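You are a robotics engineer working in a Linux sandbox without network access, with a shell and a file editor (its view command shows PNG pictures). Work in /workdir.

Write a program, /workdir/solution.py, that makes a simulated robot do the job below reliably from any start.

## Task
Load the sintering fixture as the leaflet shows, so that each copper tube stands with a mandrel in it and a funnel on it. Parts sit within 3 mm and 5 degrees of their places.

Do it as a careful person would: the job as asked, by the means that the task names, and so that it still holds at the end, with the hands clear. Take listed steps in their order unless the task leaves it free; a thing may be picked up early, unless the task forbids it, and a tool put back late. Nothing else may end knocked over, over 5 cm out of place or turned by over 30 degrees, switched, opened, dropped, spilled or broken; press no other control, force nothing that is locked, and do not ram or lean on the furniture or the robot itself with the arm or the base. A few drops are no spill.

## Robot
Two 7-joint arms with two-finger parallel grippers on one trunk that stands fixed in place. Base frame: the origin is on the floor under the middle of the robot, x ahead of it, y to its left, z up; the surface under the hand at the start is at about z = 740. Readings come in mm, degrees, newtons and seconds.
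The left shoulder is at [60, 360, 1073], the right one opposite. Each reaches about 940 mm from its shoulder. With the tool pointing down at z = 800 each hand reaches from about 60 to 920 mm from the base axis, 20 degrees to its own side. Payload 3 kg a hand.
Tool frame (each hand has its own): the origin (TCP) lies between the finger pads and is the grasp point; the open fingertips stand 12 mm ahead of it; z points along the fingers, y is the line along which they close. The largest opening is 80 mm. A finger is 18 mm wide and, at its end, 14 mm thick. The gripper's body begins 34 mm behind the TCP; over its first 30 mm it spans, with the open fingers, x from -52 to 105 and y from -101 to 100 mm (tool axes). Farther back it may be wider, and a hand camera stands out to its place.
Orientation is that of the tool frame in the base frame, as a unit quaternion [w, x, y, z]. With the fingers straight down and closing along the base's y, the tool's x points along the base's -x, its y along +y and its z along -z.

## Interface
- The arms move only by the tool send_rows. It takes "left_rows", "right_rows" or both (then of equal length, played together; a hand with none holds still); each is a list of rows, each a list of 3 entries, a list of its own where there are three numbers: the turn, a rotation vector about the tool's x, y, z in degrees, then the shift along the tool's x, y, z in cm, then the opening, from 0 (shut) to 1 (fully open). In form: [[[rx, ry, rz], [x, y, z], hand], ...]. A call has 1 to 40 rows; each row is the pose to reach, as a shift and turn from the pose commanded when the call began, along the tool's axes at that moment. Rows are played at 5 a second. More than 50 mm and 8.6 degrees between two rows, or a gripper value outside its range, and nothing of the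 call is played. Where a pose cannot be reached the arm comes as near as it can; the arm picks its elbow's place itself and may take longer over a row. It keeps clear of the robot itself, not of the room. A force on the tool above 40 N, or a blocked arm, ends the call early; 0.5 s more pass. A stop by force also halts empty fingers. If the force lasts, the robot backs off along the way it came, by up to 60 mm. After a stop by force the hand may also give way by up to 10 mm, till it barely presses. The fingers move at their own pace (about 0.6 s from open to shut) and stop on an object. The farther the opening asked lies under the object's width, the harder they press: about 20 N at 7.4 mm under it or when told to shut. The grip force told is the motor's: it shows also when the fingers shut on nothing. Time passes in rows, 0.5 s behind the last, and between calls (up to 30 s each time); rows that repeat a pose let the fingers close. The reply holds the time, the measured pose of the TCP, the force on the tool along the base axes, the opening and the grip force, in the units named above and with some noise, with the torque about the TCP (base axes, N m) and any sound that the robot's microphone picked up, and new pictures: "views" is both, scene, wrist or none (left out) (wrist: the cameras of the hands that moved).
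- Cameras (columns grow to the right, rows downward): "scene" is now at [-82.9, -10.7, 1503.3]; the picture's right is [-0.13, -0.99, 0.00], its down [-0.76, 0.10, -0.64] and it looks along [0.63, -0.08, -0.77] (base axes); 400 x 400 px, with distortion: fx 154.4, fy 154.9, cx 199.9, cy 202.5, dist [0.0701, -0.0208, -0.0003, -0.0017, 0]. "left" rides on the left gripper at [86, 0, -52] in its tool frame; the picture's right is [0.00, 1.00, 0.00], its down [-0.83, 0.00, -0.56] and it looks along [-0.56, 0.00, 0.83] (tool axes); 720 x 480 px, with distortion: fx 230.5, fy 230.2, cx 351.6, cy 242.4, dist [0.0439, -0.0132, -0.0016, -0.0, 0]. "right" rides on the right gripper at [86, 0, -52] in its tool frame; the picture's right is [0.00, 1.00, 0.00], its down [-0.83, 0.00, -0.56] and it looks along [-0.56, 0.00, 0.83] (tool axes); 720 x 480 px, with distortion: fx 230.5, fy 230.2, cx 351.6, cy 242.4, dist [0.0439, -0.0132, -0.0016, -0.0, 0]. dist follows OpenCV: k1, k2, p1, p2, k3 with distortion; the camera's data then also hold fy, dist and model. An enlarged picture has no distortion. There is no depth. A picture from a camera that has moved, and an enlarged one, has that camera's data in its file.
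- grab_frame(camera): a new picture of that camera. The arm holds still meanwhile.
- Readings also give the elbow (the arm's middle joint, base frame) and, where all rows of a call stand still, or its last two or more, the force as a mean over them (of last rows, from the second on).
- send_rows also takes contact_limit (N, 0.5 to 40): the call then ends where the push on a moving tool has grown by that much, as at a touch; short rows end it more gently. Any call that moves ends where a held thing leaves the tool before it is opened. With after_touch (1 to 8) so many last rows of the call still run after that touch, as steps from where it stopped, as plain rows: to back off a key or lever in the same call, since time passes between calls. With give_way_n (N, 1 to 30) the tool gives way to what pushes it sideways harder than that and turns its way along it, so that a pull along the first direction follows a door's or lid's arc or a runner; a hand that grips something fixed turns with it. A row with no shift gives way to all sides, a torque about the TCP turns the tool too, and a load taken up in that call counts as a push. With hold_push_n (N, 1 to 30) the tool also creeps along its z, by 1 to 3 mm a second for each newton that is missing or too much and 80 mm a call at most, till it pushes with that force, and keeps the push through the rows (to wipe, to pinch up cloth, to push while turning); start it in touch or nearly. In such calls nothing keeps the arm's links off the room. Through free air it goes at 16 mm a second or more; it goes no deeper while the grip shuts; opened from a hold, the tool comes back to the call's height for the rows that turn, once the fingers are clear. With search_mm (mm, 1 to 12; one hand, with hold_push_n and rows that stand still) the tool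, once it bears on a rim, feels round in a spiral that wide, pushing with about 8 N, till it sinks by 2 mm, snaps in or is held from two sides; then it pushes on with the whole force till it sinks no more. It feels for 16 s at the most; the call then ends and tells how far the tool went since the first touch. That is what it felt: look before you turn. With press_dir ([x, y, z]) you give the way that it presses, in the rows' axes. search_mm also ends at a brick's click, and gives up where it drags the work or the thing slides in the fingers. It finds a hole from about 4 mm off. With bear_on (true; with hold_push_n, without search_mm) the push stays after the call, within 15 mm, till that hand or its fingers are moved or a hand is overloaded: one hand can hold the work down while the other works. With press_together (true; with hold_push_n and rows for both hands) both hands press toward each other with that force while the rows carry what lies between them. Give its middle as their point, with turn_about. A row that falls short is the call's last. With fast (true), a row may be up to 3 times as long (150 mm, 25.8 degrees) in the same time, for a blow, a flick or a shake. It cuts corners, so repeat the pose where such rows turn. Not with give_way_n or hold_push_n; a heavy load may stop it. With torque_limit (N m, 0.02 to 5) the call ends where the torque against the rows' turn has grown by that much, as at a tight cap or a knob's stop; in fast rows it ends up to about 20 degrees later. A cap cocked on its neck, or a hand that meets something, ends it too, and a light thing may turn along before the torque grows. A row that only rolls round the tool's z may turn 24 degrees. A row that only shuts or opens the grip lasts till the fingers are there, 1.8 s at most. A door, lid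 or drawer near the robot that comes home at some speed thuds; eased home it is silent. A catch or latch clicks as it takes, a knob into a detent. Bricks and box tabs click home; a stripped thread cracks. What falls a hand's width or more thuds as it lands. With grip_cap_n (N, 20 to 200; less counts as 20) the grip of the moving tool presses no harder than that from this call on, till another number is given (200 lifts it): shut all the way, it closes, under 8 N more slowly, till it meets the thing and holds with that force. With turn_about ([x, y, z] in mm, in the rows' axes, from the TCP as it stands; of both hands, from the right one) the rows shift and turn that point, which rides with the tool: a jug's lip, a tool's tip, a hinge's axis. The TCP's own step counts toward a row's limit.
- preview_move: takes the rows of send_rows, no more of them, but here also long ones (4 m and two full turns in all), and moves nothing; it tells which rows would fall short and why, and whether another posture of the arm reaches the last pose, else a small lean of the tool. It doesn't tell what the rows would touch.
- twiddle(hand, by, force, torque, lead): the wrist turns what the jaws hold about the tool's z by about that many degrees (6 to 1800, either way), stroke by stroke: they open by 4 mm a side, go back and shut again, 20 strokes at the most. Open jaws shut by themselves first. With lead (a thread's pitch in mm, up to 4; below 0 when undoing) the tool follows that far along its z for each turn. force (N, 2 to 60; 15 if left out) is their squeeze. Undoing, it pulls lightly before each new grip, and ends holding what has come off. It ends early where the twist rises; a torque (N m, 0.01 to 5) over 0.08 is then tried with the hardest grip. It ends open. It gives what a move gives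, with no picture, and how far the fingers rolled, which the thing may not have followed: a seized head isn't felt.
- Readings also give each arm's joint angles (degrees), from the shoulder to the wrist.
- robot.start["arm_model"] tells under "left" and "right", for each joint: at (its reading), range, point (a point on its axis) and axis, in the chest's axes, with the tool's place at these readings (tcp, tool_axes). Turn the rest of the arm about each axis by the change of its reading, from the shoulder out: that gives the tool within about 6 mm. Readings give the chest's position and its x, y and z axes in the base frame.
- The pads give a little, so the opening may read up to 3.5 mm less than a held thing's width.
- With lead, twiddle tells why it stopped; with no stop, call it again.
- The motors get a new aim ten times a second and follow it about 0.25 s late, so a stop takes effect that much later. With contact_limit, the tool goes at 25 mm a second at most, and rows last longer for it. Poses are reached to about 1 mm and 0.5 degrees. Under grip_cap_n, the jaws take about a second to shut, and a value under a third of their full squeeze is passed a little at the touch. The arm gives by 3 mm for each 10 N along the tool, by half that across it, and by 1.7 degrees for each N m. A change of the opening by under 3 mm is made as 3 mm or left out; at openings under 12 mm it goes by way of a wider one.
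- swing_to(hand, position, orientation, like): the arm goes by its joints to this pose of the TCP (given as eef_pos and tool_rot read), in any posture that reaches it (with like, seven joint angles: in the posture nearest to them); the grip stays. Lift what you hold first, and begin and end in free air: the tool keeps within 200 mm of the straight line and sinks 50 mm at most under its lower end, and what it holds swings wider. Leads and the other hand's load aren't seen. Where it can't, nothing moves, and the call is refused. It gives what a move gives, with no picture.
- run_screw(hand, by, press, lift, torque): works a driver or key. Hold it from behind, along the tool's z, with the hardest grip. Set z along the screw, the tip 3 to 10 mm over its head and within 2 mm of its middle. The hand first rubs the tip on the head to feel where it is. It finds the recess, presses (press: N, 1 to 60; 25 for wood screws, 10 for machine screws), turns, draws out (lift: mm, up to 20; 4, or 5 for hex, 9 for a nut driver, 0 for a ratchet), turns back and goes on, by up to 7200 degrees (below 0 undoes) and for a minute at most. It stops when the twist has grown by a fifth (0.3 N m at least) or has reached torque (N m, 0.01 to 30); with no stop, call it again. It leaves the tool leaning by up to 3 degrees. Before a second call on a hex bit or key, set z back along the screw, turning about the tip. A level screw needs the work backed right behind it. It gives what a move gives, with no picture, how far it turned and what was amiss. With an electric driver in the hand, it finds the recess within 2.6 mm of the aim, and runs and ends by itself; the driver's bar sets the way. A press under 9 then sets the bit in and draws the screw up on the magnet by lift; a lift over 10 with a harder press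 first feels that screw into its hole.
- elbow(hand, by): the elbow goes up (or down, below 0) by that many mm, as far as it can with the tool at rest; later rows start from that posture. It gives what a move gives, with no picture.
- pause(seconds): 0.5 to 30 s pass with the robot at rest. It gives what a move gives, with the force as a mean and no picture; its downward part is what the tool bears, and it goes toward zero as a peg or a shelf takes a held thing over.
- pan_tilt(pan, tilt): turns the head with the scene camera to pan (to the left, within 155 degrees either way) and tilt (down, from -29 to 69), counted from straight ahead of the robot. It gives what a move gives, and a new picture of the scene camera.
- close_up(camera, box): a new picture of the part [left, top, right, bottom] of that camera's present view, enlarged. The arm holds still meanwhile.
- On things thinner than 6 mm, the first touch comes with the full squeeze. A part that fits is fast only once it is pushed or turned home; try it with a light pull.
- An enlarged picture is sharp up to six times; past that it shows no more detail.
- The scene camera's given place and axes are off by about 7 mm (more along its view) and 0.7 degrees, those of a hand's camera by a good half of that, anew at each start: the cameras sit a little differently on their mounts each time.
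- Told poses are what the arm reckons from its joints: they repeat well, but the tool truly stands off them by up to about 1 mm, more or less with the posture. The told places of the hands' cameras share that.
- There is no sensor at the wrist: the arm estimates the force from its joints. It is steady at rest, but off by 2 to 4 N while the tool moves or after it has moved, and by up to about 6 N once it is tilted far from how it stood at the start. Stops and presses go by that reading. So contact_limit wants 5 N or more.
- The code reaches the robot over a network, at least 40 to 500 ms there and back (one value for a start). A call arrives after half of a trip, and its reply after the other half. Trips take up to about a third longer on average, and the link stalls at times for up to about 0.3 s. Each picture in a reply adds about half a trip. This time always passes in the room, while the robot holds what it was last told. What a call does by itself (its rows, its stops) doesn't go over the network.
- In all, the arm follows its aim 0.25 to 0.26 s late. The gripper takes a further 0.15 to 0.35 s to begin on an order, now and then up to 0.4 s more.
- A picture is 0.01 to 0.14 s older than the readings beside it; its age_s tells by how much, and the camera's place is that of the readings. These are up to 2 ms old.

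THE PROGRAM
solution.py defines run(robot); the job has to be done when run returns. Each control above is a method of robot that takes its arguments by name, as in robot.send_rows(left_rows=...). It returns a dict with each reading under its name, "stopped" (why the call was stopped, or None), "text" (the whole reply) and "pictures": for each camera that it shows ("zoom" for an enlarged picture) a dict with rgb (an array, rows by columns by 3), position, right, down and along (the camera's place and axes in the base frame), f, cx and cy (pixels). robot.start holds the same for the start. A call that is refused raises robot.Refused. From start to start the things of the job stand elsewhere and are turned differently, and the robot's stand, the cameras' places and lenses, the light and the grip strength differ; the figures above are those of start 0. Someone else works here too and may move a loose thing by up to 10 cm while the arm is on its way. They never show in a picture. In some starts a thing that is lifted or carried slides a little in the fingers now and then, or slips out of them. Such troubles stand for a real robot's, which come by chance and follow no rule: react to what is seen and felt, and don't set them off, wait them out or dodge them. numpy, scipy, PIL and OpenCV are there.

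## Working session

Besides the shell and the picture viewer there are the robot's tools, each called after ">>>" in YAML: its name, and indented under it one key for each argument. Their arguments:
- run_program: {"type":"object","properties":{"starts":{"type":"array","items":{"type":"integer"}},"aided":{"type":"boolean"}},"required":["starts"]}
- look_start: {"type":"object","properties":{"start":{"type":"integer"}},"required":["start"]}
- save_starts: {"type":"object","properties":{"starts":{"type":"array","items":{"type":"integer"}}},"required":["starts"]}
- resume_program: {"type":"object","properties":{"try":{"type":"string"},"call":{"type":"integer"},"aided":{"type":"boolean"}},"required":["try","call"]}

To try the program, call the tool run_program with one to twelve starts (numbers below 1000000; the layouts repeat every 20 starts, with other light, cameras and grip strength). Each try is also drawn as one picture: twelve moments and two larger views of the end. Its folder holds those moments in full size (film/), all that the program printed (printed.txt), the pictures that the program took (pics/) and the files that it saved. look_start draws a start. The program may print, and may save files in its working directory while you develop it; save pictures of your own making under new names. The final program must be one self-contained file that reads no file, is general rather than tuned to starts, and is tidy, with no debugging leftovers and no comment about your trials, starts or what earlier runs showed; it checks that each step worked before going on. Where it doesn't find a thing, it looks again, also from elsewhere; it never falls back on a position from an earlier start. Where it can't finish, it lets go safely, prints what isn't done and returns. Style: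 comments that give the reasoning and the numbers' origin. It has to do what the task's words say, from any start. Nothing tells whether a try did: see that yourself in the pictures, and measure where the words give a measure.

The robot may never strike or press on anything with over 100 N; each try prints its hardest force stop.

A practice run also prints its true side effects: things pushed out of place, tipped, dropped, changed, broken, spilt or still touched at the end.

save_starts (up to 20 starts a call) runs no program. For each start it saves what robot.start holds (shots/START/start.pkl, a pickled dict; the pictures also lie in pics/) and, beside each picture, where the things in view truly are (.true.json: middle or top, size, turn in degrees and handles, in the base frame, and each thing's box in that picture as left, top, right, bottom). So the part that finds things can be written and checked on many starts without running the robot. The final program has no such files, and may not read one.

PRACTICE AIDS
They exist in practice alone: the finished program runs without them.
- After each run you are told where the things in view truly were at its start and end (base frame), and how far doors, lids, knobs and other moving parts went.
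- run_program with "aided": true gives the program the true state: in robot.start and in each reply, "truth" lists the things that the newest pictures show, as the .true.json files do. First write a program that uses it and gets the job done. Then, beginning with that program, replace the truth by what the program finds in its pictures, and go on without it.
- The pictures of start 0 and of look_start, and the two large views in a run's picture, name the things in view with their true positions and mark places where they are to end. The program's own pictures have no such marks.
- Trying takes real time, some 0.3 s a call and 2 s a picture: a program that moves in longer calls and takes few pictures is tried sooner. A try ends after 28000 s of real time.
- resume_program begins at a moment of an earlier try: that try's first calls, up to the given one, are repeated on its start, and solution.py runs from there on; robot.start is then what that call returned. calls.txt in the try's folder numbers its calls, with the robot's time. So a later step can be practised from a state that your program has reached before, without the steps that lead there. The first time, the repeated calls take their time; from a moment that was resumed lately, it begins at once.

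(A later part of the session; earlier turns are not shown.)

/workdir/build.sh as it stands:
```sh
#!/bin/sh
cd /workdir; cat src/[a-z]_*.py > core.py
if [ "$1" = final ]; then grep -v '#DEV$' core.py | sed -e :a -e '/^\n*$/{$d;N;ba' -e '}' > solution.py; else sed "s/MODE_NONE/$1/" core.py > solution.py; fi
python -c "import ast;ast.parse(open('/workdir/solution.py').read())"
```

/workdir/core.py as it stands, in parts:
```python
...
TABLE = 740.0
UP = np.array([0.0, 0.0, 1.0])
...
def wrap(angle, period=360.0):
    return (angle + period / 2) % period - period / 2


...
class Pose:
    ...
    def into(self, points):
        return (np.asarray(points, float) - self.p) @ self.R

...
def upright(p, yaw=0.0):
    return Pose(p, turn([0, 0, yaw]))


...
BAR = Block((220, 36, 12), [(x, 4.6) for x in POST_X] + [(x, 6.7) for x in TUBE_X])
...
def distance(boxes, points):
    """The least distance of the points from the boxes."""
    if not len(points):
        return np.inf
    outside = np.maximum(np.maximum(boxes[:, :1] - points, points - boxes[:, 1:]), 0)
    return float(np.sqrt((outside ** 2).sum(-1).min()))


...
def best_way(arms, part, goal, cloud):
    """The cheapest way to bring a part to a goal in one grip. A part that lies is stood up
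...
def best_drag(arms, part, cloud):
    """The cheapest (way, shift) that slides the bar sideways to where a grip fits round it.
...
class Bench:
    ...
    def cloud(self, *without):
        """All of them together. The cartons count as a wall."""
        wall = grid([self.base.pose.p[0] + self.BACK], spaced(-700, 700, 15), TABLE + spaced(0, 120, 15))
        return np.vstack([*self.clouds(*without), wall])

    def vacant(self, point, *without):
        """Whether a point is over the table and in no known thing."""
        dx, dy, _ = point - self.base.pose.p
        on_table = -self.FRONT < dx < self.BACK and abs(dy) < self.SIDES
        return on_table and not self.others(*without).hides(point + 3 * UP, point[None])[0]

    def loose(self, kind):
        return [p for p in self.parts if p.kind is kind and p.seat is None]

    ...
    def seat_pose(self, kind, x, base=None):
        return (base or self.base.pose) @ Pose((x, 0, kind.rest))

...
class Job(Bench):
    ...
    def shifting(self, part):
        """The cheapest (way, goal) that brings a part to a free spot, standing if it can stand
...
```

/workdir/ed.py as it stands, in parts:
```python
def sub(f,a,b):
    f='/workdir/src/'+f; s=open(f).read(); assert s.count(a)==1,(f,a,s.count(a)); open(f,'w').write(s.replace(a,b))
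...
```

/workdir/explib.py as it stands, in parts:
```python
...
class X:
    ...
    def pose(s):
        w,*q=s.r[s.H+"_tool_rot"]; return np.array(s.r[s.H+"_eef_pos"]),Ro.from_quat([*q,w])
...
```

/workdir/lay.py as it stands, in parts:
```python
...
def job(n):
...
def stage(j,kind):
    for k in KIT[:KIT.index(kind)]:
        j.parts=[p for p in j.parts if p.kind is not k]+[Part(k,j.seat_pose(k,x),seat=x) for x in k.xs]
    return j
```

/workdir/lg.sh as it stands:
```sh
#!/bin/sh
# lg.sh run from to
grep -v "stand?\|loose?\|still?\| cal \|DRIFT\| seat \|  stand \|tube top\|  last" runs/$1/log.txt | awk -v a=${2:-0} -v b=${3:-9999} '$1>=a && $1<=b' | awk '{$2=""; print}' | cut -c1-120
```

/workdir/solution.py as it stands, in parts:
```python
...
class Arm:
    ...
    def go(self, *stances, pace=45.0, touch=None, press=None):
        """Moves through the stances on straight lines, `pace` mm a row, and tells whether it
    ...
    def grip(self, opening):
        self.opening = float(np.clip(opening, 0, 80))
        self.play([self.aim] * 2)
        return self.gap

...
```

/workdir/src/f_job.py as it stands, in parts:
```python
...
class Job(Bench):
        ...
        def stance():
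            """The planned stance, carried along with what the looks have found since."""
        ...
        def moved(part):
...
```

>>> run_program:
  starts: [3,43,63]

```text
start 3: the program ran to its end; ended at 732 s after 369 calls; force stops 0; side effects: none; picture: runs/094_start3/film.png
truly, at the start (base frame, mm): ceramic post middle [505.0, 152.0, 792.0], turned -99.0 degrees; ceramic post middle [498.0, 109.0, 792.0], turned -99.0 degrees; guide bar middle [757.0, 1.0, 746.0], turned 90.0 degrees; swaged tube middle [722.0, 271.0, 801.0], turned -120.0 degrees; swaged tube middle [700.0, 233.0, 801.0], turned -120.0 degrees; swaged tube middle [678.0, 195.0, 801.0], turned -120.0 degrees; steel mandrel middle [568.0, -207.0, 813.0], turned -97.0 degrees; steel mandrel middle [563.0, -251.0, 813.0], turned -97.0 degrees; steel mandrel middle [558.0, -295.0, 813.0], turned -97.0 degrees; powder funnel middle [608.0, 53.0, 765.0], turned 38.0 degrees; powder funnel middle [560.0, -49.0, 765.0], turned -138.0 degrees; powder funnel middle [618.0, -404.0, 765.0], turned -4.0 degrees; post stand middle [502.0, 131.0, 755.0], turned -99.0 degrees; tube stand middle [700.0, 233.0, 755.0], turned -120.0 degrees; mandrel stand middle [563.0, -251.0, 755.0], turned -97.0 degrees
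truly, at the end (base frame, mm): ceramic post middle [660.0, -145.0, 791.0], turned -84.0 degrees; ceramic post middle [660.0, 45.0, 791.0], turned -116.0 degrees; guide bar middle [660.0, -50.0, 819.0], turned 90.0 degrees; swaged tube middle [660.0, -98.0, 803.0], turned -165.0 degrees; swaged tube middle [660.0, -50.0, 803.0], turned -165.0 degrees; swaged tube middle [660.0, -2.0, 803.0], turned -135.0 degrees; steel mandrel middle [659.0, -98.0, 823.0], turned -115.0 degrees; steel mandrel middle [660.0, -50.0, 823.0], turned -115.0 degrees; steel mandrel middle [660.0, -2.0, 823.0], turned -70.0 degrees; powder funnel middle [660.0, -51.0, 850.0], turned 141.0 degrees; powder funnel middle [659.0, -98.0, 850.0], turned -109.0 degrees; powder funnel middle [661.0, -2.0, 850.0], turned 71.0 degrees
A tube slipped out of the fingers.
The fixture is loaded.

start 43: the program ran to its end; ended at 723 s after 345 calls; force stops 0; side effects: none; picture: runs/094_start43/film.png
truly, at the start (base frame, mm): ceramic post middle [505.0, 152.0, 792.0], turned -99.0 degrees; ceramic post middle [498.0, 109.0, 792.0], turned -99.0 degrees; guide bar middle [757.0, 1.0, 746.0], turned 90.0 degrees; swaged tube middle [722.0, 271.0, 801.0], turned -120.0 degrees; swaged tube middle [700.0, 233.0, 801.0], turned -120.0 degrees; swaged tube middle [678.0, 195.0, 801.0], turned -120.0 degrees; steel mandrel middle [568.0, -207.0, 813.0], turned -97.0 degrees; steel mandrel middle [563.0, -251.0, 813.0], turned -97.0 degrees; steel mandrel middle [558.0, -295.0, 813.0], turned -97.0 degrees; powder funnel middle [608.0, 53.0, 765.0], turned 38.0 degrees; powder funnel middle [560.0, -49.0, 765.0], turned -138.0 degrees; powder funnel middle [618.0, -404.0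, 765.0], turned -4.0 degrees; mandrel stand middle [563.0, -251.0, 755.0], turned -97.0 degrees; post stand middle [502.0, 131.0, 755.0], turned -99.0 degrees; tube stand middle [700.0, 233.0, 755.0], turned -120.0 degrees; sintering leaflet middle [917.0, 81.0, 873.0], turned -87.0 degrees
truly, at the end (base frame, mm): ceramic post middle [660.0, -145.0, 791.0], turned -131.0 degrees; ceramic post middle [660.0, 45.0, 791.0], turned -116.0 degrees; guide bar middle [660.0, -50.0, 819.0], turned 90.0 degrees; swaged tube middle [660.0, -98.0, 803.0], turned -165.0 degrees; swaged tube middle [660.0, -50.0, 803.0], turned -165.0 degrees; swaged tube middle [660.0, -2.0, 803.0], turned -135.0 degrees; steel mandrel middle [660.0, -97.0, 823.0], turned -114.0 degrees; steel mandrel middle [660.0, -50.0, 823.0], turned -114.0 degrees; steel mandrel middle [661.0, -2.0, 824.0], turned -82.0 degrees; powder funnel middle [661.0, -50.0, 850.0], turned -67.0 degrees; powder funnel middle [661.0, -97.0, 850.0], turned -109.0 degrees; powder funnel middle [661.0, -1.0, 850.0], turned 71.0 degrees
The fixture is loaded.

start 63: the program ran to its end; ended at 749 s after 352 calls; force stops 0; side effects: none; picture: runs/094_start63/film.png
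truly, at the start (base frame, mm): ceramic post middle [505.0, 152.0, 792.0], turned -99.0 degrees; ceramic post middle [498.0, 109.0, 792.0], turned -99.0 degrees; guide bar middle [757.0, 1.0, 746.0], turned 90.0 degrees; swaged tube middle [722.0, 271.0, 801.0], turned -120.0 degrees; swaged tube middle [700.0, 233.0, 801.0], turned -120.0 degrees; swaged tube middle [678.0, 195.0, 801.0], turned -120.0 degrees; steel mandrel middle [568.0, -207.0, 813.0], turned -97.0 degrees; steel mandrel middle [563.0, -251.0, 813.0], turned -97.0 degrees; steel mandrel middle [558.0, -295.0, 813.0], turned -97.0 degrees; powder funnel middle [608.0, 53.0, 765.0], turned 38.0 degrees; powder funnel middle [560.0, -49.0, 765.0], turned -138.0 degrees; powder funnel middle [618.0, -404.0, 765.0], turned -4.0 degrees; post stand middle [502.0, 131.0, 755.0], turned -99.0 degrees; tube stand middle [700.0, 233.0, 755.0], turned -120.0 degrees; mandrel stand middle [563.0, -251.0, 755.0], turned -97.0 degrees
truly, at the end (base frame, mm): ceramic post middle [660.0, -145.0, 791.0], turned -84.0 degrees; ceramic post middle [660.0, 45.0, 791.0], turned -115.0 degrees; guide bar middle [660.0, -50.0, 819.0], turned 90.0 degrees; swaged tube middle [660.0, -98.0, 803.0], turned -165.0 degrees; swaged tube middle [660.0, -50.0, 803.0], turned -165.0 degrees; swaged tube middle [660.0, -2.0, 803.0], turned -135.0 degrees; steel mandrel middle [660.0, -99.0, 823.0], turned -114.0 degrees; steel mandrel middle [660.0, -51.0, 823.0], turned -114.0 degrees; steel mandrel middle [660.0, -2.0, 824.0], turned -69.0 degrees; powder funnel middle [660.0, -51.0, 850.0], turned -67.0 degrees; powder funnel middle [660.0, -99.0, 850.0], turned -108.0 degrees; powder funnel middle [661.0, -2.0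, 850.0], turned 71.0 degrees
The fixture is loaded.
```

```bash
cd /workdir && for r in runs/094_*; do r=${r#runs/}; echo == $r; sh lg.sh $r | grep -n "DROP\|drag\|touch\|clear\|shift\|found g\|STOP\|SLIP\|pick guide\|DRIFT"; done
```

```text
== 094_start3
9:46  found guide bar [758.1 0.9 745.5] 0.00 0.69
13:46  DROP corner [37.3 -0.2 -0.0]
14:46  drag out 8.37 [758.1 0.9 739.5] 89.68 [-10.0 0.1 0.0]
17:53  touch True [-0.8 -1.3 1.5] [-1.6 -0.1 0.8]
18:54  dragged [37.2 -2.2 1.6] [-2.4 -3.3 10.3]
19:62  found guide bar [795.7 0.4 745.9] 0.00 0.67
20:62  clear guide bar inf inf [446.2 -110.0 740.0] False
21:62  drag out 12.94 [795.7 0.4 739.9] 89.46 [-50.0 0.5 0.0]
24:69  touch True [0.1 1.1 1.0] [-1.7 0.4 -1.0]
25:70  dragged [-48.3 1.0 0.8] [2.5 -0.5 11.7]
26:78  found guide bar [750.2 0.4 745.8] 0.00 0.72
27:78  clear guide bar 7.32 4.14 [446.2 -230.0 740.0] True
28:78  pick guide bar left 4.14 [751.1 24.4 757.2] [-92.1 0.0 -6.0] 50
37:101  clear funnel 2.39 inf None False
38:101  clear funnel 0.50 inf None False
57:144  pick guide bar left 0.49 [446.3 -206.0 753.5] [-90.2 0.0 0.0] 50
71:177  STOP left [722.5 271.5 887.9] stopped in row 5 (left hand): the held thing left the tool; the commanded pose is now
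72:177  SLIPPED [722.5 271.5 887.9] [-1.6 0.9 45.3] 0.00 []
== 094_start43
9:46  found guide bar [757.2 1.7 745.6] 0.00 0.70
13:46  DROP corner [33.7 -0.1 -0.0]
14:46  drag out 9.50 [757.2 1.7 739.6] 89.81 [-10.0 0.0 0.0]
17:53  touch True [0.1 -0.2 2.3] [0.8 3.1 -1.1]
18:54  dragged [34.8 -1.2 1.9] [-5.8 5.9 13.3]
19:62  found guide bar [789.8 1.2 745.8] 0.00 0.63
20:62  clear guide bar inf inf [445.0 -109.6 740.0] False
21:62  drag out 12.07 [789.8 1.2 739.8] 89.34 [-40.0 0.5 0.0]
22:64  touch True [-0.3 0.2 1.9] [0.4 1.9 0.6]
23:65  dragged [-36.8 -1.4 1.7] [5.2 1.2 11.3]
24:73  found guide bar [756.3 1.0 745.7] 0.00 0.65
25:73  clear guide bar 9.76 4.36 [445.0 -229.6 740.0] True
26:73  pick guide bar left 4.36 [752.6 25.0 757.3] [-90.6 0.0 -6.0] 52
33:91  clear funnel 2.37 inf None False
34:91  clear funnel 0.51 inf None False
53:134  pick guide bar left 0.46 [445.0 -205.6 753.5] [-90.1 0.0 0.0] 50
== 094_start63
9:46  found guide bar [757.9 0.3 745.7] 0.00 0.71
13:46  DROP corner [37.6 -0.2 -0.0]
14:46  drag out 12.28 [757.9 0.3 739.7] 89.72 [-10.0 0.0 0.0]
17:53  touch True [1.0 0.6 1.4] [-0.3 -0.7 0.7]
18:54  dragged [38.5 -1.1 1.3] [-7.9 0.3 18.5]
19:62  found guide bar [785.0 -0.9 745.8] 0.00 0.71
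20:62  clear guide bar inf inf [446.0 -110.7 740.0] False
21:62  drag out 13.42 [785.0 -0.9 739.8] 88.03 [-40.0 1.4 0.0]
24:69  touch True [0.3 0.9 0.6] [-1.6 0.1 0.9]
25:70  dragged [-36.7 1.8 0.5] [6.1 -2.4 12.0]
26:78  found guide bar [751.3 0.2 745.8] 0.00 0.77
27:78  clear guide bar 7.07 4.09 [446.0 -230.7 740.0] True
28:78  pick guide bar left 4.09 [753.0 24.1 757.2] [-94.1 0.0 -6.0] 50
37:101  clear funnel 2.37 inf None False
38:101  clear funnel 0.50 inf None False
57:144  pick guide bar left 0.46 [446.0 -206.7 753.5] [-90.1 0.0 0.0] 50
```

```bash
cd /workdir && sh build.sh final && cp solution.py cand_v3.py && cp final_v2.py solution.py && nproc && cat > t45.py <<'E'
import lay,core,time,sys
from core import *
from multiprocessing import Pool
def one(seed):
    rng=np.random.default_rng(seed); n=seed%20
    j=lay.job(n)
    if not j.loose(BARS) or not all(s.pose for s in j.stands.values()) or not j.leaflet.pose: return None
    j=lay.stage(j,BARS); p=j.loose(BARS)[0]; c=j.cloud(p); p0=p.pose
    for _ in range(500):
        t=rng.uniform()
        q=p0.p+t*(j.base.pose.p-p0.p)*(rng.uniform()<0.7)+np.r_[rng.normal(0,35,2),0]
        P=upright([*q[:2],TABLE],p0.yaw+t*wrap(90-p0.yaw,180)+rng.normal(0,10))
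        if distance(BAR.box[None],P.into(c))>2.5 and j.vacant(P.p+6*UP,p): break
    p.pose=P
    if best_way(j.arms,p,j.seat_pose(BARS,0),c).part: return n,'direct'
    if j.shifting(p)[0].part: return n,'shift'
    w,s=best_drag(j.arms,p,c)
    return n,('drag' if w.part else 'none'),(P.p-j.base.pose.p).round()[:2],round(P.yaw),round(w.cost,1),s if s is None else s.round()
if __name__=='__main__':
    with Pool(int(sys.argv[1])) as P: R=[r for r in P.map(one,range(240)) if r]
    import collections; print(collections.Counter(r[1] for r in R))
    for r in R:
        if len(r)>2: print(r)
E
OMP_NUM_THREADS=1 timeout 560 python t45.py $(nproc)
```

```text
2
Counter({'direct': 219, 'drag': 4, 'shift': 3, 'none': 2})
(10, 'none', array([-69., -23.]), -87, inf, None)
(17, 'drag', array([-69., -40.]), -91, np.float64(2.6), array([-20.,   0.,  -0.]))
(0, 'drag', array([-69.,  62.]), -88, np.float64(3.5), array([-30.,  -1.,  -0.]))
(17, 'none', array([ 64., -48.]), -89, inf, None)
(17, 'drag', array([-64.,  59.]), -96, np.float64(1.1), array([-40.,   4.,  -0.]))
(0, 'drag', array([-76.,  35.]), -81, np.float64(2.7), array([-30.,  -5.,  -0.]))
```

```bash
cd /workdir && sh build.sh final && grep -c 'DEV\|inject\|log(' solution.py; awk 'length>120' solution.py; python -m pyflakes solution.py 2>&1 | head; diff final_v2.py solution.py; sed -n 1,40p solution.py
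```

```text
1
python3.13: No module named pyflakes
847,849c847,849
<     def go(self, *stances, pace=45.0, touch=None):
<         """Moves through the stances on straight lines, `pace` mm a row, and tells whether
<         it arrived. With `touch` it goes gently and stops at that force.
---
>     def go(self, *stances, pace=45.0, touch=None, press=None):
>         """Moves through the stances on straight lines, `pace` mm a row, and tells whether it
>         arrived. With `touch` it goes gently and stops at that force; with `press` it bears down.
862a863,865
>         options = {"contact_limit": touch} if touch else {}
>         if press:
>             options.update(hold_push_n=press, press_dir=(-UP @ self.aim.R).tolist())
865c868
<             if self.play([pose for _, pose in leg], **({"contact_limit": touch} if touch else {})):
---
>             if self.play([pose for _, pose in leg], **options):
1176a1180,1202
> 
> def best_drag(arms, part, cloud):
>     """The cheapest (way, shift) that slides the bar sideways to where a grip fits round it.
>     The fingertips rest on its top, to both sides of the middle hole; so the hand's long
>     side runs along the bar, and it needs far less room than to grip."""
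>     cloud, top, opening = near(cloud, part.pose.p, 400), part.pose.out(BAR.height * UP), 34
>     ways, options = [], [(Way(), None)]
>     for arm, heading, pitch in itertools.product(arms, headings(BAR, part.pose) + 90, range(-36, 37, 6)):
>         stance = Stance(top, arm.unwrapped(heading, top), pitch)
>         stance = stance.moved(-stance.R @ [9 * np.sign(pitch), 0, 12])  # leaning, they rest on an edge
>         ways.append(Way(effort(arm, stance, opening, cloud, BARS.rise), arm, part, stance, opening=opening))
>     for across in (part.pose.R[:, 1], -part.pose.R[:, 1]):
>         for shift in np.arange(10, 90, 10)[:, None] * across:
>             there = Part(BARS, part.pose.moved(shift))
>             if distance(BAR.box[None], there.pose.into(cloud)) < 5:
>                 break
>             then = min(way.cost + effort(arm, way.stance, way.opening, cloud, BARS.rise)
>                        for arm in arms for way in grips(arm, there, 0))
>             for way in sorted(ways)[:4]:
>                 cost = way.cost + effort(way.arm, way.stance.moved(shift), opening, cloud, BARS.rise) + then
>                 options.append((Way(cost + length(shift) / 100, way.arm, part, way.stance, opening=opening), shift))
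>     return min(options, key=lambda option: option[0])
> 
1748a1775,1798
>     def drag_out(self, part):
>         """Slides the bar out of a corner under the fingertips; then it has to be found afresh."""
>         way, shift = best_drag(self.arms, part, self.cloud(part))
>         if not way.part:
>             return False
>         arm = way.arm
>         self.use(arm)
>         arm.opening = way.opening
>         self.travel(arm, way.stance.moved(25 * UP))
>         touched = not arm.go(way.stance.moved(-8 * UP), pace=2.5, touch=self.TOUCH)
>         if touched and arm.tool.p[2] < way.stance.p[2] + 3:  # it is on the bar, and on nothing higher
>             arm.go(*[arm.stance] * 5, arm.stance.moved(shift), pace=5, press=12)  # the push takes a second to grow
>         else:
>             arm.failed.append(way.stance)
>         self.forget(part)
>         self.release(arm, way.opening, self.HIGH)
>         return True
> 
>     def loosen(self, part):
>         """The last resort for a part that no exact grip fits round; tells whether it tried."""
>         if part.kind is BARS:
>             return self.drag_out(part)
>         return part.kind is FUNNELS and lies(part.pose) and self.draw_out(part)
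> 
1754c1804
<         return bool(way.part) or (part.kind is FUNNELS and lies(part.pose) and self.draw_out(part))
---
>         return bool(way.part) or self.loosen(part)
1771c1821
<             return pays
---
>             return pays or (cost == way.cost == np.inf and self.loosen(part))
1773c1823
<         for _ in range(len(kind.xs) + 3):
---
>         for _ in range(len(kind.xs) + 5):
"""Load the sintering fixture as its leaflet shows.

Order of the leaflet: two ceramic posts into the base's outer holes, the guide bar
onto the posts, three tubes through the bar, a mandrel into each tube, a funnel onto
each tube.

Everything is found by laying the outline of a known shape on the edges in the hand
cameras' pictures. The clamped base is the target that calibrates those cameras. Each
part is measured where it stands, again in the fingers, and once more in its seat.

Lengths are mm, angles degrees, forces N. A shape's frame has its origin in the middle
of its underside, z up and x along its length.
"""
import contextlib
import copy
import itertools

import cv2
import numpy as np
from scipy.optimize import least_squares
from scipy.spatial.transform import Rotation

TABLE = 740.0
UP = np.array([0.0, 0.0, 1.0])


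# ------------------------------------------------------------------ geometry

def turn(vector):
    return Rotation.from_rotvec(vector, degrees=True).as_matrix()


def turn_of(matrix):
    return Rotation.from_matrix(matrix).as_rotvec(degrees=True)


def unit(v):
    return v / np.maximum(np.linalg.norm(v, axis=-1, keepdims=True), 1e-9)
```

```bash
cd /workdir && grep -n 'DEV\|inject\|log(' solution.py; python - <<'E'
from ed import *
sub('e_plan.py','''    The fingertips rest on its top, to both sides of the middle hole; so the hand's long
    side runs along the bar, and it needs far less room than to grip."""''','''    The fingertips rest on its top, midway between the tube holes (34 mm open, they are 48
    apart); so the hand's long side runs along the bar, and it needs far less room than to grip."""''')
sub('f_job.py','''            arm.go(*[arm.stance] * 5, arm.stance.moved(shift), pace=5, press=12)  # the push takes a second to grow
''','''            # The pads hold better than the table only under several times the bar's weight,
            # and that push takes a second, five rows, to build up.
            arm.go(*[arm.stance] * 5, arm.stance.moved(shift), pace=5, press=12)
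''')
E
sh build.sh final; awk 'length>120' solution.py; cp solution.py final_v3.py; rm -rf src_v3; cp -r src src_v3; wc -l solution.py
```

```text
350:    r, g, b = np.moveaxis(np.log(np.asarray(rgb, np.float32) + 12), -1, 0)
1901 solution.py
```

>>> run_program:
  starts: [210,211,212,213,214,215,216,217,218,219]

```text
start 210: the program ran to its end; ended at 559 s after 307 calls; force stops 0; side effects: none; picture: runs/095_start210/film.png
truly, at the start (base frame, mm): ceramic post middle [443.0, 333.0, 792.0], turned -79.0 degrees; ceramic post middle [452.0, 290.0, 792.0], turned -79.0 degrees; guide bar middle [500.0, -207.0, 746.0], turned -103.0 degrees; swaged tube middle [557.0, 334.0, 801.0], turned -106.0 degrees; swaged tube middle [545.0, 292.0, 801.0], turned -106.0 degrees; swaged tube middle [533.0, 250.0, 801.0], turned -106.0 degrees; steel mandrel middle [603.0, -175.0, 813.0], turned -64.0 degrees; steel mandrel middle [623.0, -215.0, 813.0], turned -64.0 degrees; steel mandrel middle [642.0, -254.0, 813.0], turned -64.0 degrees; powder funnel middle [462.0, -45.0, 765.0], turned 176.0 degrees; powder funnel middle [404.0, -335.0, 765.0], turned 2.0 degrees; powder funnel middle [347.0, -69.0, 765.0], turned -171.0 degrees; post stand middle [447.0, 311.0, 755.0], turned -79.0 degrees; tube stand middle [545.0, 292.0, 755.0], turned -106.0 degrees; mandrel stand middle [623.0, -215.0, 755.0], turned -64.0 degrees; sintering leaflet middle [798.0, 132.0, 873.0], turned -109.0 degrees
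truly, at the end (base frame, mm): ceramic post middle [560.0, 145.0, 791.0], turned -108.0 degrees; ceramic post middle [560.0, -45.0, 791.0], turned -78.0 degrees; guide bar middle [560.0, 50.0, 819.0], turned -90.0 degrees; swaged tube middle [560.0, 98.0, 803.0], turned -150.0 degrees; swaged tube middle [560.0, 50.0, 803.0], turned -121.0 degrees; swaged tube middle [560.0, 2.0, 803.0], turned -90.0 degrees; steel mandrel middle [561.0, 2.0, 823.0], turned -49.0 degrees; steel mandrel middle [559.0, 50.0, 823.0], turned -19.0 degrees; steel mandrel middle [560.0, 98.0, 823.0], turned -19.0 degrees; powder funnel middle [561.0, 2.0, 850.0], turned -158.0 degrees; powder funnel middle [560.0, 98.0, 850.0], turned -73.0 degrees; powder funnel middle [560.0, 50.0, 850.0], turned 174.0 degrees; post stand middle [447.0, 311.0, 755.0], turned -79.0 degrees; tube stand middle [545.0, 292.0, 755.0], turned -106.0 degrees
The fixture is loaded.

start 211: the program ran to its end; ended at 658 s after 329 calls; force stops 0; side effects: none; picture: runs/095_start211/film.png
truly, at the start (base frame, mm): ceramic post middle [590.0, 266.0, 792.0], turned -116.0 degrees; ceramic post middle [571.0, 227.0, 792.0], turned -116.0 degrees; guide bar middle [492.0, 77.0, 746.0], turned 93.0 degrees; swaged tube middle [721.0, 287.0, 801.0], turned -87.0 degrees; swaged tube middle [724.0, 243.0, 801.0], turned -87.0 degrees; swaged tube middle [726.0, 199.0, 801.0], turned -87.0 degrees; steel mandrel middle [667.0, -175.0, 813.0], turned -60.0 degrees; steel mandrel middle [688.0, -213.0, 813.0], turned -60.0 degrees; steel mandrel middle [710.0, -251.0, 813.0], turned -60.0 degrees; powder funnel middle [492.0, -128.0, 765.0], turned -81.0 degrees; powder funnel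 middle [582.0, -274.0, 765.0], turned -177.0 degrees; powder funnel middle [568.0, -145.0, 765.0], turned 119.0 degrees; mandrel stand middle [688.0, -213.0, 755.0], turned -60.0 degrees; post stand middle [580.0, 247.0, 755.0], turned -116.0 degrees; tube stand middle [724.0, 243.0, 755.0], turned -87.0 degrees
truly, at the end (base frame, mm): ceramic post middle [660.0, -95.0, 791.0], turned -56.0 degrees; ceramic post middle [660.0, 95.0, 791.0], turned -131.0 degrees; guide bar middle [660.0, 0.0, 819.0], turned 90.0 degrees; swaged tube middle [660.0, -48.0, 803.0], turned -117.0 degrees; swaged tube middle [660.0, 0.0, 803.0], turned -73.0 degrees; swaged tube middle [660.0, 48.0, 803.0], turned -75.0 degrees; steel mandrel middle [659.0, -1.0, 823.0], turned -48.0 degrees; steel mandrel middle [659.0, -49.0, 823.0], turned -31.0 degrees; steel mandrel middle [660.0, 48.0, 823.0], turned -15.0 degrees; powder funnel middle [660.0, 0.0, 850.0], turned -104.0 degrees; powder funnel middle [660.0, -48.0, 850.0], turned -135.0 degrees; powder funnel middle [660.0, 47.0, 850.0], turned 90.0 degrees
A tube slipped out of the fingers.
The fixture is loaded.

start 212: the program ran to its end; ended at 504 s after 293 calls; force stops 0; side effects: none; picture: runs/095_start212/film.png
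truly, at the start (base frame, mm): ceramic post middle [541.0, 282.0, 792.0], turned -54.0 degrees; ceramic post middle [567.0, 246.0, 792.0], turned -54.0 degrees; guide bar middle [549.0, -220.0, 746.0], turned 89.0 degrees; swaged tube middle [756.0, 304.0, 801.0], turned -87.0 degrees; swaged tube middle [758.0, 260.0, 801.0], turned -87.0 degrees; swaged tube middle [760.0, 216.0, 801.0], turned -87.0 degrees; steel mandrel middle [647.0, -181.0, 813.0], turned -87.0 degrees; steel mandrel middle [649.0, -225.0, 813.0], turned -87.0 degrees; steel mandrel middle [651.0, -269.0, 813.0], turned -87.0 degrees; powder funnel middle [728.0, -317.0, 765.0], turned 48.0 degrees; powder funnel middle [844.0, -336.0, 765.0], turned 80.0 degrees; powder funnel middle [635.0, -349.0, 765.0], turned -120.0 degrees; mandrel stand middle [649.0, -225.0, 755.0], turned -87.0 degrees; post stand middle [554.0, 264.0, 755.0], turned -54.0 degrees; tube stand middle [758.0, 260.0, 755.0], turned -87.0 degrees; sintering leaflet middle [926.0, -12.0, 873.0], turned -91.0 degrees
truly, at the end (base frame, mm): ceramic post middle [710.0, 95.0, 791.0], turned -99.0 degrees; ceramic post middle [710.0, -95.0, 791.0], turned -55.0 degrees; guide bar middle [710.0, 0.0, 819.0], turned 90.0 degrees; swaged tube middle [710.0, 48.0, 803.0], turned -87.0 degrees; swaged tube middle [710.0, -48.0, 803.0], turned -73.0 degrees; swaged tube middle [710.0, 0.0, 803.0], turned -103.0 degrees; steel mandrel middle [711.0, 0.0, 823.0], turned -71.0 degrees; steel mandrel middle [710.0, 48.0, 824.0], turned -161.0 degrees; steel mandrel middle [711.0, -48.0, 823.0], turned -86.0 degrees; powder funnel middle [711.0, 48.0, 850.0], turned 18.0 degrees; powder funnel middle [711.0, -48.0, 850.0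], turned 141.0 degrees; powder funnel middle [711.0, -1.0, 850.0], turned -61.0 degrees
The fixture is loaded.

start 213: the program ran to its end; ended at 595 s after 310 calls; force stops 0; side effects: none; picture: runs/095_start213/film.png
truly, at the start (base frame, mm): ceramic post middle [558.0, 246.0, 792.0], turned -113.0 degrees; ceramic post middle [541.0, 206.0, 792.0], turned -113.0 degrees; guide bar middle [571.0, 13.0, 746.0], turned -146.0 degrees; swaged tube middle [731.0, 223.0, 801.0], turned -74.0 degrees; swaged tube middle [743.0, 180.0, 801.0], turned -74.0 degrees; swaged tube middle [755.0, 138.0, 801.0], turned -74.0 degrees; steel mandrel middle [735.0, -299.0, 813.0], turned -108.0 degrees; steel mandrel middle [722.0, -341.0, 813.0], turned -108.0 degrees; steel mandrel middle [708.0, -383.0, 813.0], turned -108.0 degrees; powder funnel middle [763.0, -41.0, 765.0], turned -88.0 degrees; powder funnel middle [599.0, -140.0, 765.0], turned -83.0 degrees; powder funnel middle [509.0, -406.0, 765.0], turned -91.0 degrees; post stand middle [549.0, 226.0, 755.0], turned -113.0 degrees; mandrel stand middle [722.0, -341.0, 755.0], turned -108.0 degrees; tube stand middle [743.0, 180.0, 755.0], turned -74.0 degrees
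truly, at the end (base frame, mm): ceramic post middle [710.0, -145.0, 791.0], turned -53.0 degrees; ceramic post middle [710.0, 45.0, 791.0], turned -142.0 degrees; guide bar middle [710.0, -50.0, 819.0], turned -90.0 degrees; swaged tube middle [710.0, -2.0, 803.0], turned -89.0 degrees; swaged tube middle [710.0, -98.0, 803.0], turned -30.0 degrees; swaged tube middle [710.0, -50.0, 803.0], turned -105.0 degrees; steel mandrel middle [709.0, -1.0, 823.0], turned -109.0 degrees; steel mandrel middle [708.0, -49.0, 824.0], turned -109.0 degrees; steel mandrel middle [710.0, -98.0, 823.0], turned -92.0 degrees; powder funnel middle [709.0, -1.0, 850.0], turned -132.0 degrees; powder funnel middle [709.0, -98.0, 850.0], turned -53.0 degrees; powder funnel middle [710.0, -49.0, 850.0], turned 14.0 degrees
The fixture is loaded.

start 214: the program ran to its end; ended at 517 s after 292 calls; force stops 0; side effects: none; picture: runs/095_start214/film.png
truly, at the start (base frame, mm): ceramic post middle [484.0, 186.0, 792.0], turned -124.0 degrees; ceramic post middle [459.0, 149.0, 792.0], turned -124.0 degrees; guide bar middle [469.0, -48.0, 746.0], turned 130.0 degrees; swaged tube middle [600.0, 225.0, 801.0], turned -81.0 degrees; swaged tube middle [607.0, 182.0, 801.0], turned -81.0 degrees; swaged tube middle [613.0, 138.0, 801.0], turned -81.0 degrees; steel mandrel middle [693.0, -148.0, 813.0], turned -102.0 degrees; steel mandrel middle [684.0, -191.0, 813.0], turned -102.0 degrees; steel mandrel middle [675.0, -234.0, 813.0], turned -102.0 degrees; powder funnel middle [584.0, -336.0, 765.0], turned -97.0 degrees; powder funnel middle [491.0, -376.0, 765.0], turned 13.0 degrees; powder funnel middle [498.0, -445.0, 765.0], turned -64.0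 degrees; tube stand middle [607.0, 182.0, 755.0], turned -81.0 degrees; mandrel stand middle [684.0, -191.0, 755.0], turned -102.0 degrees; post stand middle [471.0, 168.0, 755.0], turned -124.0 degrees; sintering leaflet middle [857.0, -99.0, 873.0], turned -94.0 degrees
truly, at the end (base frame, mm): ceramic post middle [610.0, -145.0, 791.0], turned -169.0 degrees; ceramic post middle [610.0, 45.0, 791.0], turned -124.0 degrees; guide bar middle [610.0, -50.0, 819.0], turned 90.0 degrees; swaged tube middle [610.0, -98.0, 803.0], turned -97.0 degrees; swaged tube middle [610.0, -50.0, 803.0], turned -82.0 degrees; swaged tube middle [610.0, -2.0, 803.0], turned -82.0 degrees; steel mandrel middle [610.0, -98.0, 823.0], turned -101.0 degrees; steel mandrel middle [610.0, -2.0, 823.0], turned -101.0 degrees; steel mandrel middle [610.0, -51.0, 823.0], turned -89.0 degrees; powder funnel middle [611.0, -99.0, 850.0], turned -38.0 degrees; powder funnel middle [610.0, -2.0, 850.0], turned 73.0 degrees; powder funnel middle [610.0, -50.0, 850.0], turned 11.0 degrees
The fixture is loaded.

start 215: the program ran to its end; ended at 594 s after 306 calls; force stops 0; side effects: none; picture: runs/095_start215/film.png
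truly, at the start (base frame, mm): ceramic post middle [584.0, 253.0, 792.0], turned -98.0 degrees; ceramic post middle [578.0, 209.0, 792.0], turned -98.0 degrees; guide bar middle [626.0, -30.0, 746.0], turned 53.0 degrees; swaged tube middle [761.0, 227.0, 801.0], turned -98.0 degrees; swaged tube middle [755.0, 183.0, 801.0], turned -98.0 degrees; swaged tube middle [748.0, 140.0, 801.0], turned -98.0 degrees; steel mandrel middle [748.0, -259.0, 813.0], turned -88.0 degrees; steel mandrel middle [750.0, -303.0, 813.0], turned -88.0 degrees; steel mandrel middle [751.0, -347.0, 813.0], turned -88.0 degrees; powder funnel middle [876.0, -338.0, 765.0], turned 69.0 degrees; powder funnel middle [660.0, -177.0, 765.0], turned -139.0 degrees; powder funnel middle [556.0, -330.0, 765.0], turned -61.0 degrees; post stand middle [581.0, 231.0, 755.0], turned -98.0 degrees; tube stand middle [755.0, 183.0, 755.0], turned -98.0 degrees
truly, at the end (base frame, mm): ceramic post middle [760.0, 45.0, 791.0], turned -8.0 degrees; ceramic post middle [760.0, -145.0, 791.0], turned -158.0 degrees; guide bar middle [760.0, -50.0, 819.0], turned 90.0 degrees; swaged tube middle [760.0, -98.0, 803.0], turned -53.0 degrees; swaged tube middle [760.0, -50.0, 803.0], turned -9.0 degrees; swaged tube middle [760.0, -2.0, 803.0], turned -53.0 degrees; steel mandrel middle [760.0, -49.0, 823.0], turned -135.0 degrees; steel mandrel middle [760.0, -98.0, 824.0], turned -105.0 degrees; steel mandrel middle [761.0, -2.0, 823.0], turned -117.0 degrees; powder funnel middle [761.0, -98.0, 850.0], turned 113.0 degrees; powder funnel middle [760.0, -2.0, 850.0], turned 116.0 degrees; powder funnel middle [760.0, -49.0, 850.0], turned -166.0 degrees
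The fixture is loaded.

start 216: the program ran to its end; ended at 598 s after 330 calls; force stops 0; side effects: none; picture: runs/095_start216/film.png
truly, at the start (base frame, mm): ceramic post middle [540.0, 385.0, 792.0], turned -72.0 degrees; ceramic post middle [554.0, 344.0, 792.0], turned -72.0 degrees; guide bar middle [507.0, 159.0, 746.0], turned -141.0 degrees; swaged tube middle [734.0, 350.0, 801.0], turned -115.0 degrees; swaged tube middle [716.0, 310.0, 801.0], turned -115.0 degrees; swaged tube middle [697.0, 270.0, 801.0], turned -115.0 degrees; steel mandrel middle [594.0, -103.0, 813.0], turned -59.0 degrees; steel mandrel middle [617.0, -140.0, 813.0], turned -59.0 degrees; steel mandrel middle [640.0, -178.0, 813.0], turned -59.0 degrees; powder funnel middle [733.0, -17.0, 765.0], turned 0.0 degrees; powder funnel middle [504.0, -354.0, 765.0], turned 39.0 degrees; powder funnel middle [772.0, -161.0, 765.0], turned 129.0 degrees; post stand middle [547.0, 364.0, 755.0], turned -72.0 degrees; mandrel stand middle [617.0, -140.0, 755.0], turned -59.0 degrees; tube stand middle [716.0, 310.0, 755.0], turned -115.0 degrees
truly, at the end (base frame, mm): ceramic post middle [660.0, 145.0, 791.0], turned -87.0 degrees; ceramic post middle [660.0, -45.0, 791.0], turned -146.0 degrees; guide bar middle [660.0, 50.0, 819.0], turned -90.0 degrees; swaged tube middle [660.0, 50.0, 803.0], turned -159.0 degrees; swaged tube middle [660.0, 98.0, 803.0], turned -159.0 degrees; swaged tube middle [660.0, 2.0, 803.0], turned -131.0 degrees; steel mandrel middle [659.0, 99.0, 823.0], turned -41.0 degrees; steel mandrel middle [660.0, 2.0, 823.0], turned -45.0 degrees; steel mandrel middle [660.0, 50.0, 823.0], turned -13.0 degrees; powder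 funnel middle [660.0, 98.0, 850.0], turned -134.0 degrees; powder funnel middle [661.0, 2.0, 850.0], turned 114.0 degrees; powder funnel middle [660.0, 50.0, 850.0], turned 174.0 degrees; post stand middle [547.0, 364.0, 755.0], turned -72.0 degrees
The fixture is loaded.

start 217: the program ran to its end; ended at 628 s after 348 calls; force stops 0; side effects: none; picture: runs/095_start217/film.png
truly, at the start (base frame, mm): ceramic post middle [616.0, 248.0, 792.0], turned -95.0 degrees; ceramic post middle [612.0, 204.0, 792.0], turned -95.0 degrees; guide bar middle [574.0, 41.0, 746.0], turned -116.0 degrees; swaged tube middle [723.0, 243.0, 801.0], turned -60.0 degrees; swaged tube middle [745.0, 204.0, 801.0], turned -60.0 degrees; swaged tube middle [767.0, 166.0, 801.0], turned -60.0 degrees; steel mandrel middle [681.0, -253.0, 813.0], turned -80.0 degrees; steel mandrel middle [689.0, -296.0, 813.0], turned -80.0 degrees; steel mandrel middle [697.0, -339.0, 813.0], turned -80.0 degrees; powder funnel middle [511.0, -118.0, 765.0], turned 160.0 degrees; powder funnel middle [530.0, -371.0, 765.0], turned 33.0 degrees; powder funnel middle [581.0, -111.0, 765.0], turned -21.0 degrees; mandrel stand middle [689.0, -296.0, 755.0], turned -80.0 degrees; post stand middle [614.0, 226.0, 755.0], turned -95.0 degrees; tube stand middle [745.0, 204.0, 755.0], turned -60.0 degrees
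truly, at the end (base frame, mm): ceramic post middle [710.0, 95.0, 791.0], turned -86.0 degrees; ceramic post middle [710.0, -95.0, 791.0], turned 16.0 degrees; guide bar middle [710.0, 0.0, 819.0], turned -90.0 degrees; swaged tube middle [710.0, 0.0, 803.0], turned -75.0 degrees; swaged tube middle [710.0, -48.0, 803.0], turned -45.0 degrees; swaged tube middle [710.0, 48.0, 803.0], turned -75.0 degrees; steel mandrel middle [709.0, 0.0, 823.0], turned -68.0 degrees; steel mandrel middle [710.0, 49.0, 823.0], turned -139.0 degrees; steel mandrel middle [710.0, -47.0, 824.0], turned -64.0 degrees; powder funnel middle [709.0, 0.0, 850.0], turned 145.0 degrees; powder funnel middle [709.0, 49.0, 850.0], turned -57.0 degrees; powder funnel middle [710.0, -47.0, 850.0], turned -6.0 degrees
A post slipped out of the fingers.
A guide bar slipped out of the fingers.
The fixture is loaded.

start 218: the program ran to its end; ended at 713 s after 342 calls; force stops 0; side effects: none; picture: runs/095_start218/film.png
truly, at the start (base frame, mm): ceramic post middle [635.0, 302.0, 792.0], turned -93.0 degrees; ceramic post middle [633.0, 258.0, 792.0], turned -93.0 degrees; guide bar middle [542.0, 117.0, 746.0], turned -37.0 degrees; swaged tube middle [748.0, 296.0, 801.0], turned -75.0 degrees; swaged tube middle [760.0, 254.0, 801.0], turned -75.0 degrees; swaged tube middle [771.0, 211.0, 801.0], turned -75.0 degrees; steel mandrel middle [631.0, -246.0, 813.0], turned -75.0 degrees; steel mandrel middle [643.0, -289.0, 813.0], turned -75.0 degrees; steel mandrel middle [654.0, -331.0, 813.0], turned -75.0 degrees; powder funnel middle [624.0, -175.0, 765.0], turned 28.0 degrees; powder funnel middle [600.0, -94.0, 765.0], turned 69.0 degrees; powder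 funnel middle [532.0, -126.0, 765.0], turned -156.0 degrees; post stand middle [634.0, 280.0, 755.0], turned -93.0 degrees; mandrel stand middle [643.0, -288.0, 755.0], turned -75.0 degrees; tube stand middle [760.0, 254.0, 755.0], turned -75.0 degrees
truly, at the end (base frame, mm): ceramic post middle [710.0, -145.0, 791.0], turned -18.0 degrees; ceramic post middle [710.0, 45.0, 791.0], turned -93.0 degrees; guide bar middle [710.0, -50.0, 819.0], turned -90.0 degrees; swaged tube middle [710.0, -50.0, 803.0], turned -60.0 degrees; swaged tube middle [710.0, -98.0, 803.0], turned -32.0 degrees; swaged tube middle [710.0, -2.0, 803.0], turned -76.0 degrees; steel mandrel middle [709.0, -98.0, 823.0], turned -75.0 degrees; steel mandrel middle [709.0, -50.0, 823.0], turned -30.0 degrees; steel mandrel middle [709.0, -3.0, 823.0], turned -15.0 degrees; powder funnel middle [710.0, -50.0, 850.0], turned 28.0 degrees; powder funnel middle [710.0, -98.0, 850.0], turned 84.0 degrees; powder funnel middle [710.0, -2.0, 850.0], turned -171.0 degrees
A tube slipped out of the fingers.
A tube slipped out of the fingers.
The fixture is loaded.

start 219: the program ran to its end; ended at 544 s after 302 calls; force stops 0; side effects: none; picture: runs/095_start219/film.png
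truly, at the start (base frame, mm): ceramic post middle [608.0, 300.0, 792.0], turned -89.0 degrees; ceramic post middle [609.0, 256.0, 792.0], turned -89.0 degrees; guide bar middle [504.0, -223.0, 746.0], turned -96.0 degrees; swaged tube middle [745.0, 307.0, 801.0], turned -59.0 degrees; swaged tube middle [767.0, 269.0, 801.0], turned -59.0 degrees; swaged tube middle [790.0, 231.0, 801.0], turned -59.0 degrees; steel mandrel middle [743.0, -235.0, 813.0], turned -127.0 degrees; steel mandrel middle [717.0, -270.0, 813.0], turned -127.0 degrees; steel mandrel middle [690.0, -305.0, 813.0], turned -127.0 degrees; powder funnel middle [599.0, 2.0, 765.0], turned 158.0 degrees; powder funnel middle [527.0, 85.0, 765.0], turned -171.0 degrees; powder funnel middle [610.0, -162.0, 765.0], turned -141.0 degrees; post stand middle [609.0, 278.0, 755.0], turned -89.0 degrees; mandrel stand middle [717.0, -270.0, 755.0], turned -127.0 degrees; tube stand middle [767.0, 269.0, 755.0], turned -59.0 degrees
truly, at the end (base frame, mm): ceramic post middle [710.0, -95.0, 791.0], turned -14.0 degrees; ceramic post middle [710.0, 95.0, 791.0], turned -90.0 degrees; guide bar middle [710.0, 0.0, 819.0], turned -90.0 degrees; swaged tube middle [710.0, 0.0, 803.0], turned -88.0 degrees; swaged tube middle [710.0, -48.0, 803.0], turned -45.0 degrees; swaged tube middle [710.0, 48.0, 803.0], turned -60.0 degrees; steel mandrel middle [710.0, 48.0, 823.0], turned -172.0 degrees; steel mandrel middle [710.0, 0.0, 823.0], turned -115.0 degrees; steel mandrel middle [710.0, -49.0, 824.0], turned -109.0 degrees; powder funnel middle [711.0, 48.0, 850.0], turned 128.0 degrees; powder funnel middle [710.0, 0.0, 850.0], turned -171.0 degrees; powder funnel middle [711.0, -49.0, 850.0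], turned -96.0 degrees
The fixture is loaded.
```

View /workdir/runs/095_start217/film.png

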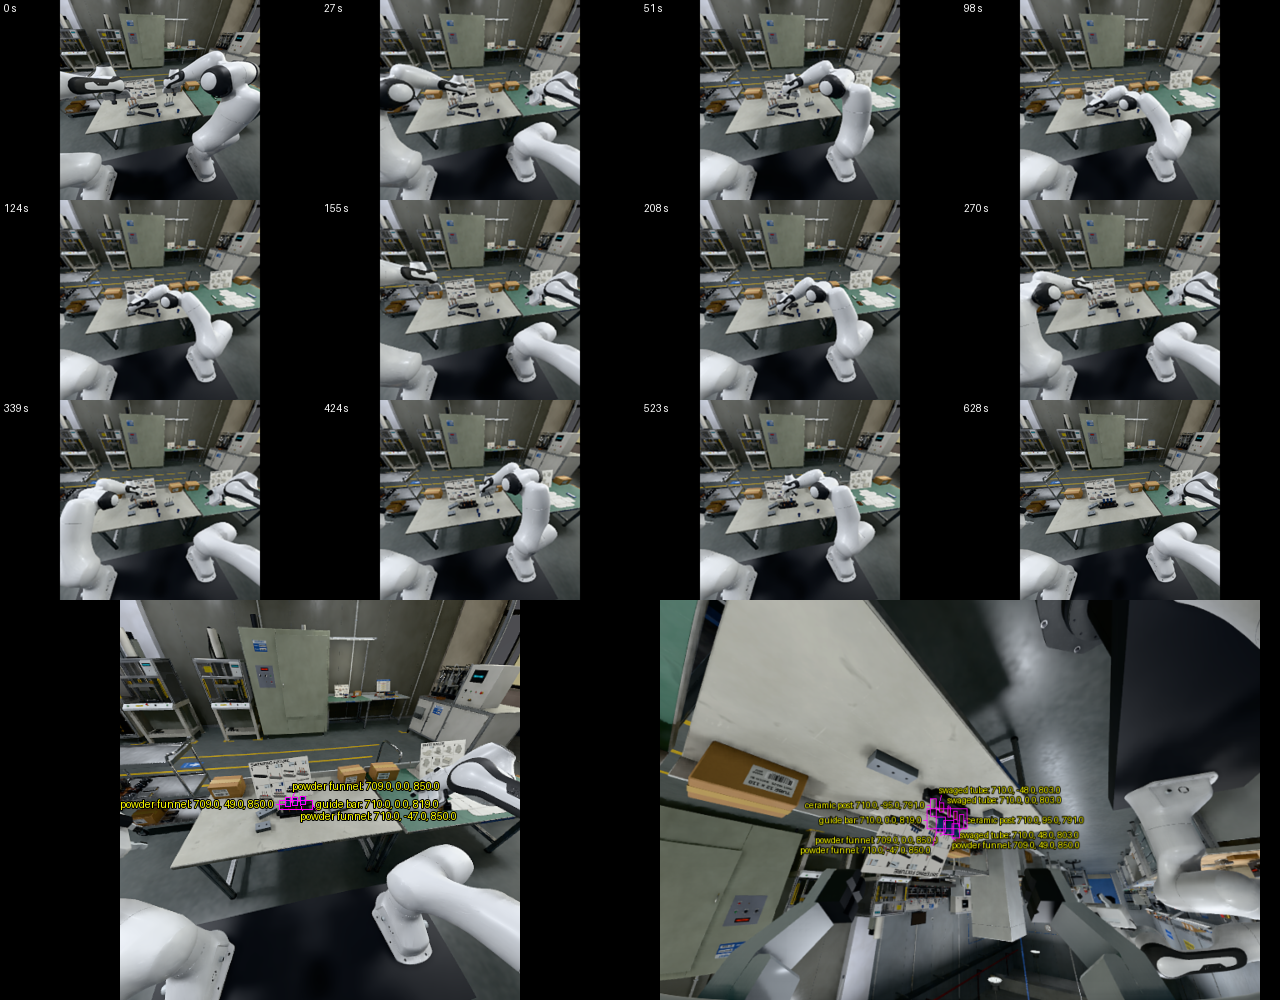

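```bash
cd /workdir && cmp solution.py final_v3.py && echo same; grep -n 'open(\|pickle\|import os\|truth\|DEV\|inject' solution.py; grep -n -i '#.*\(start [0-9]\|trial\|earlier run\)' solution.py; grep -c "print(" solution.py
```

```text
same
4
```

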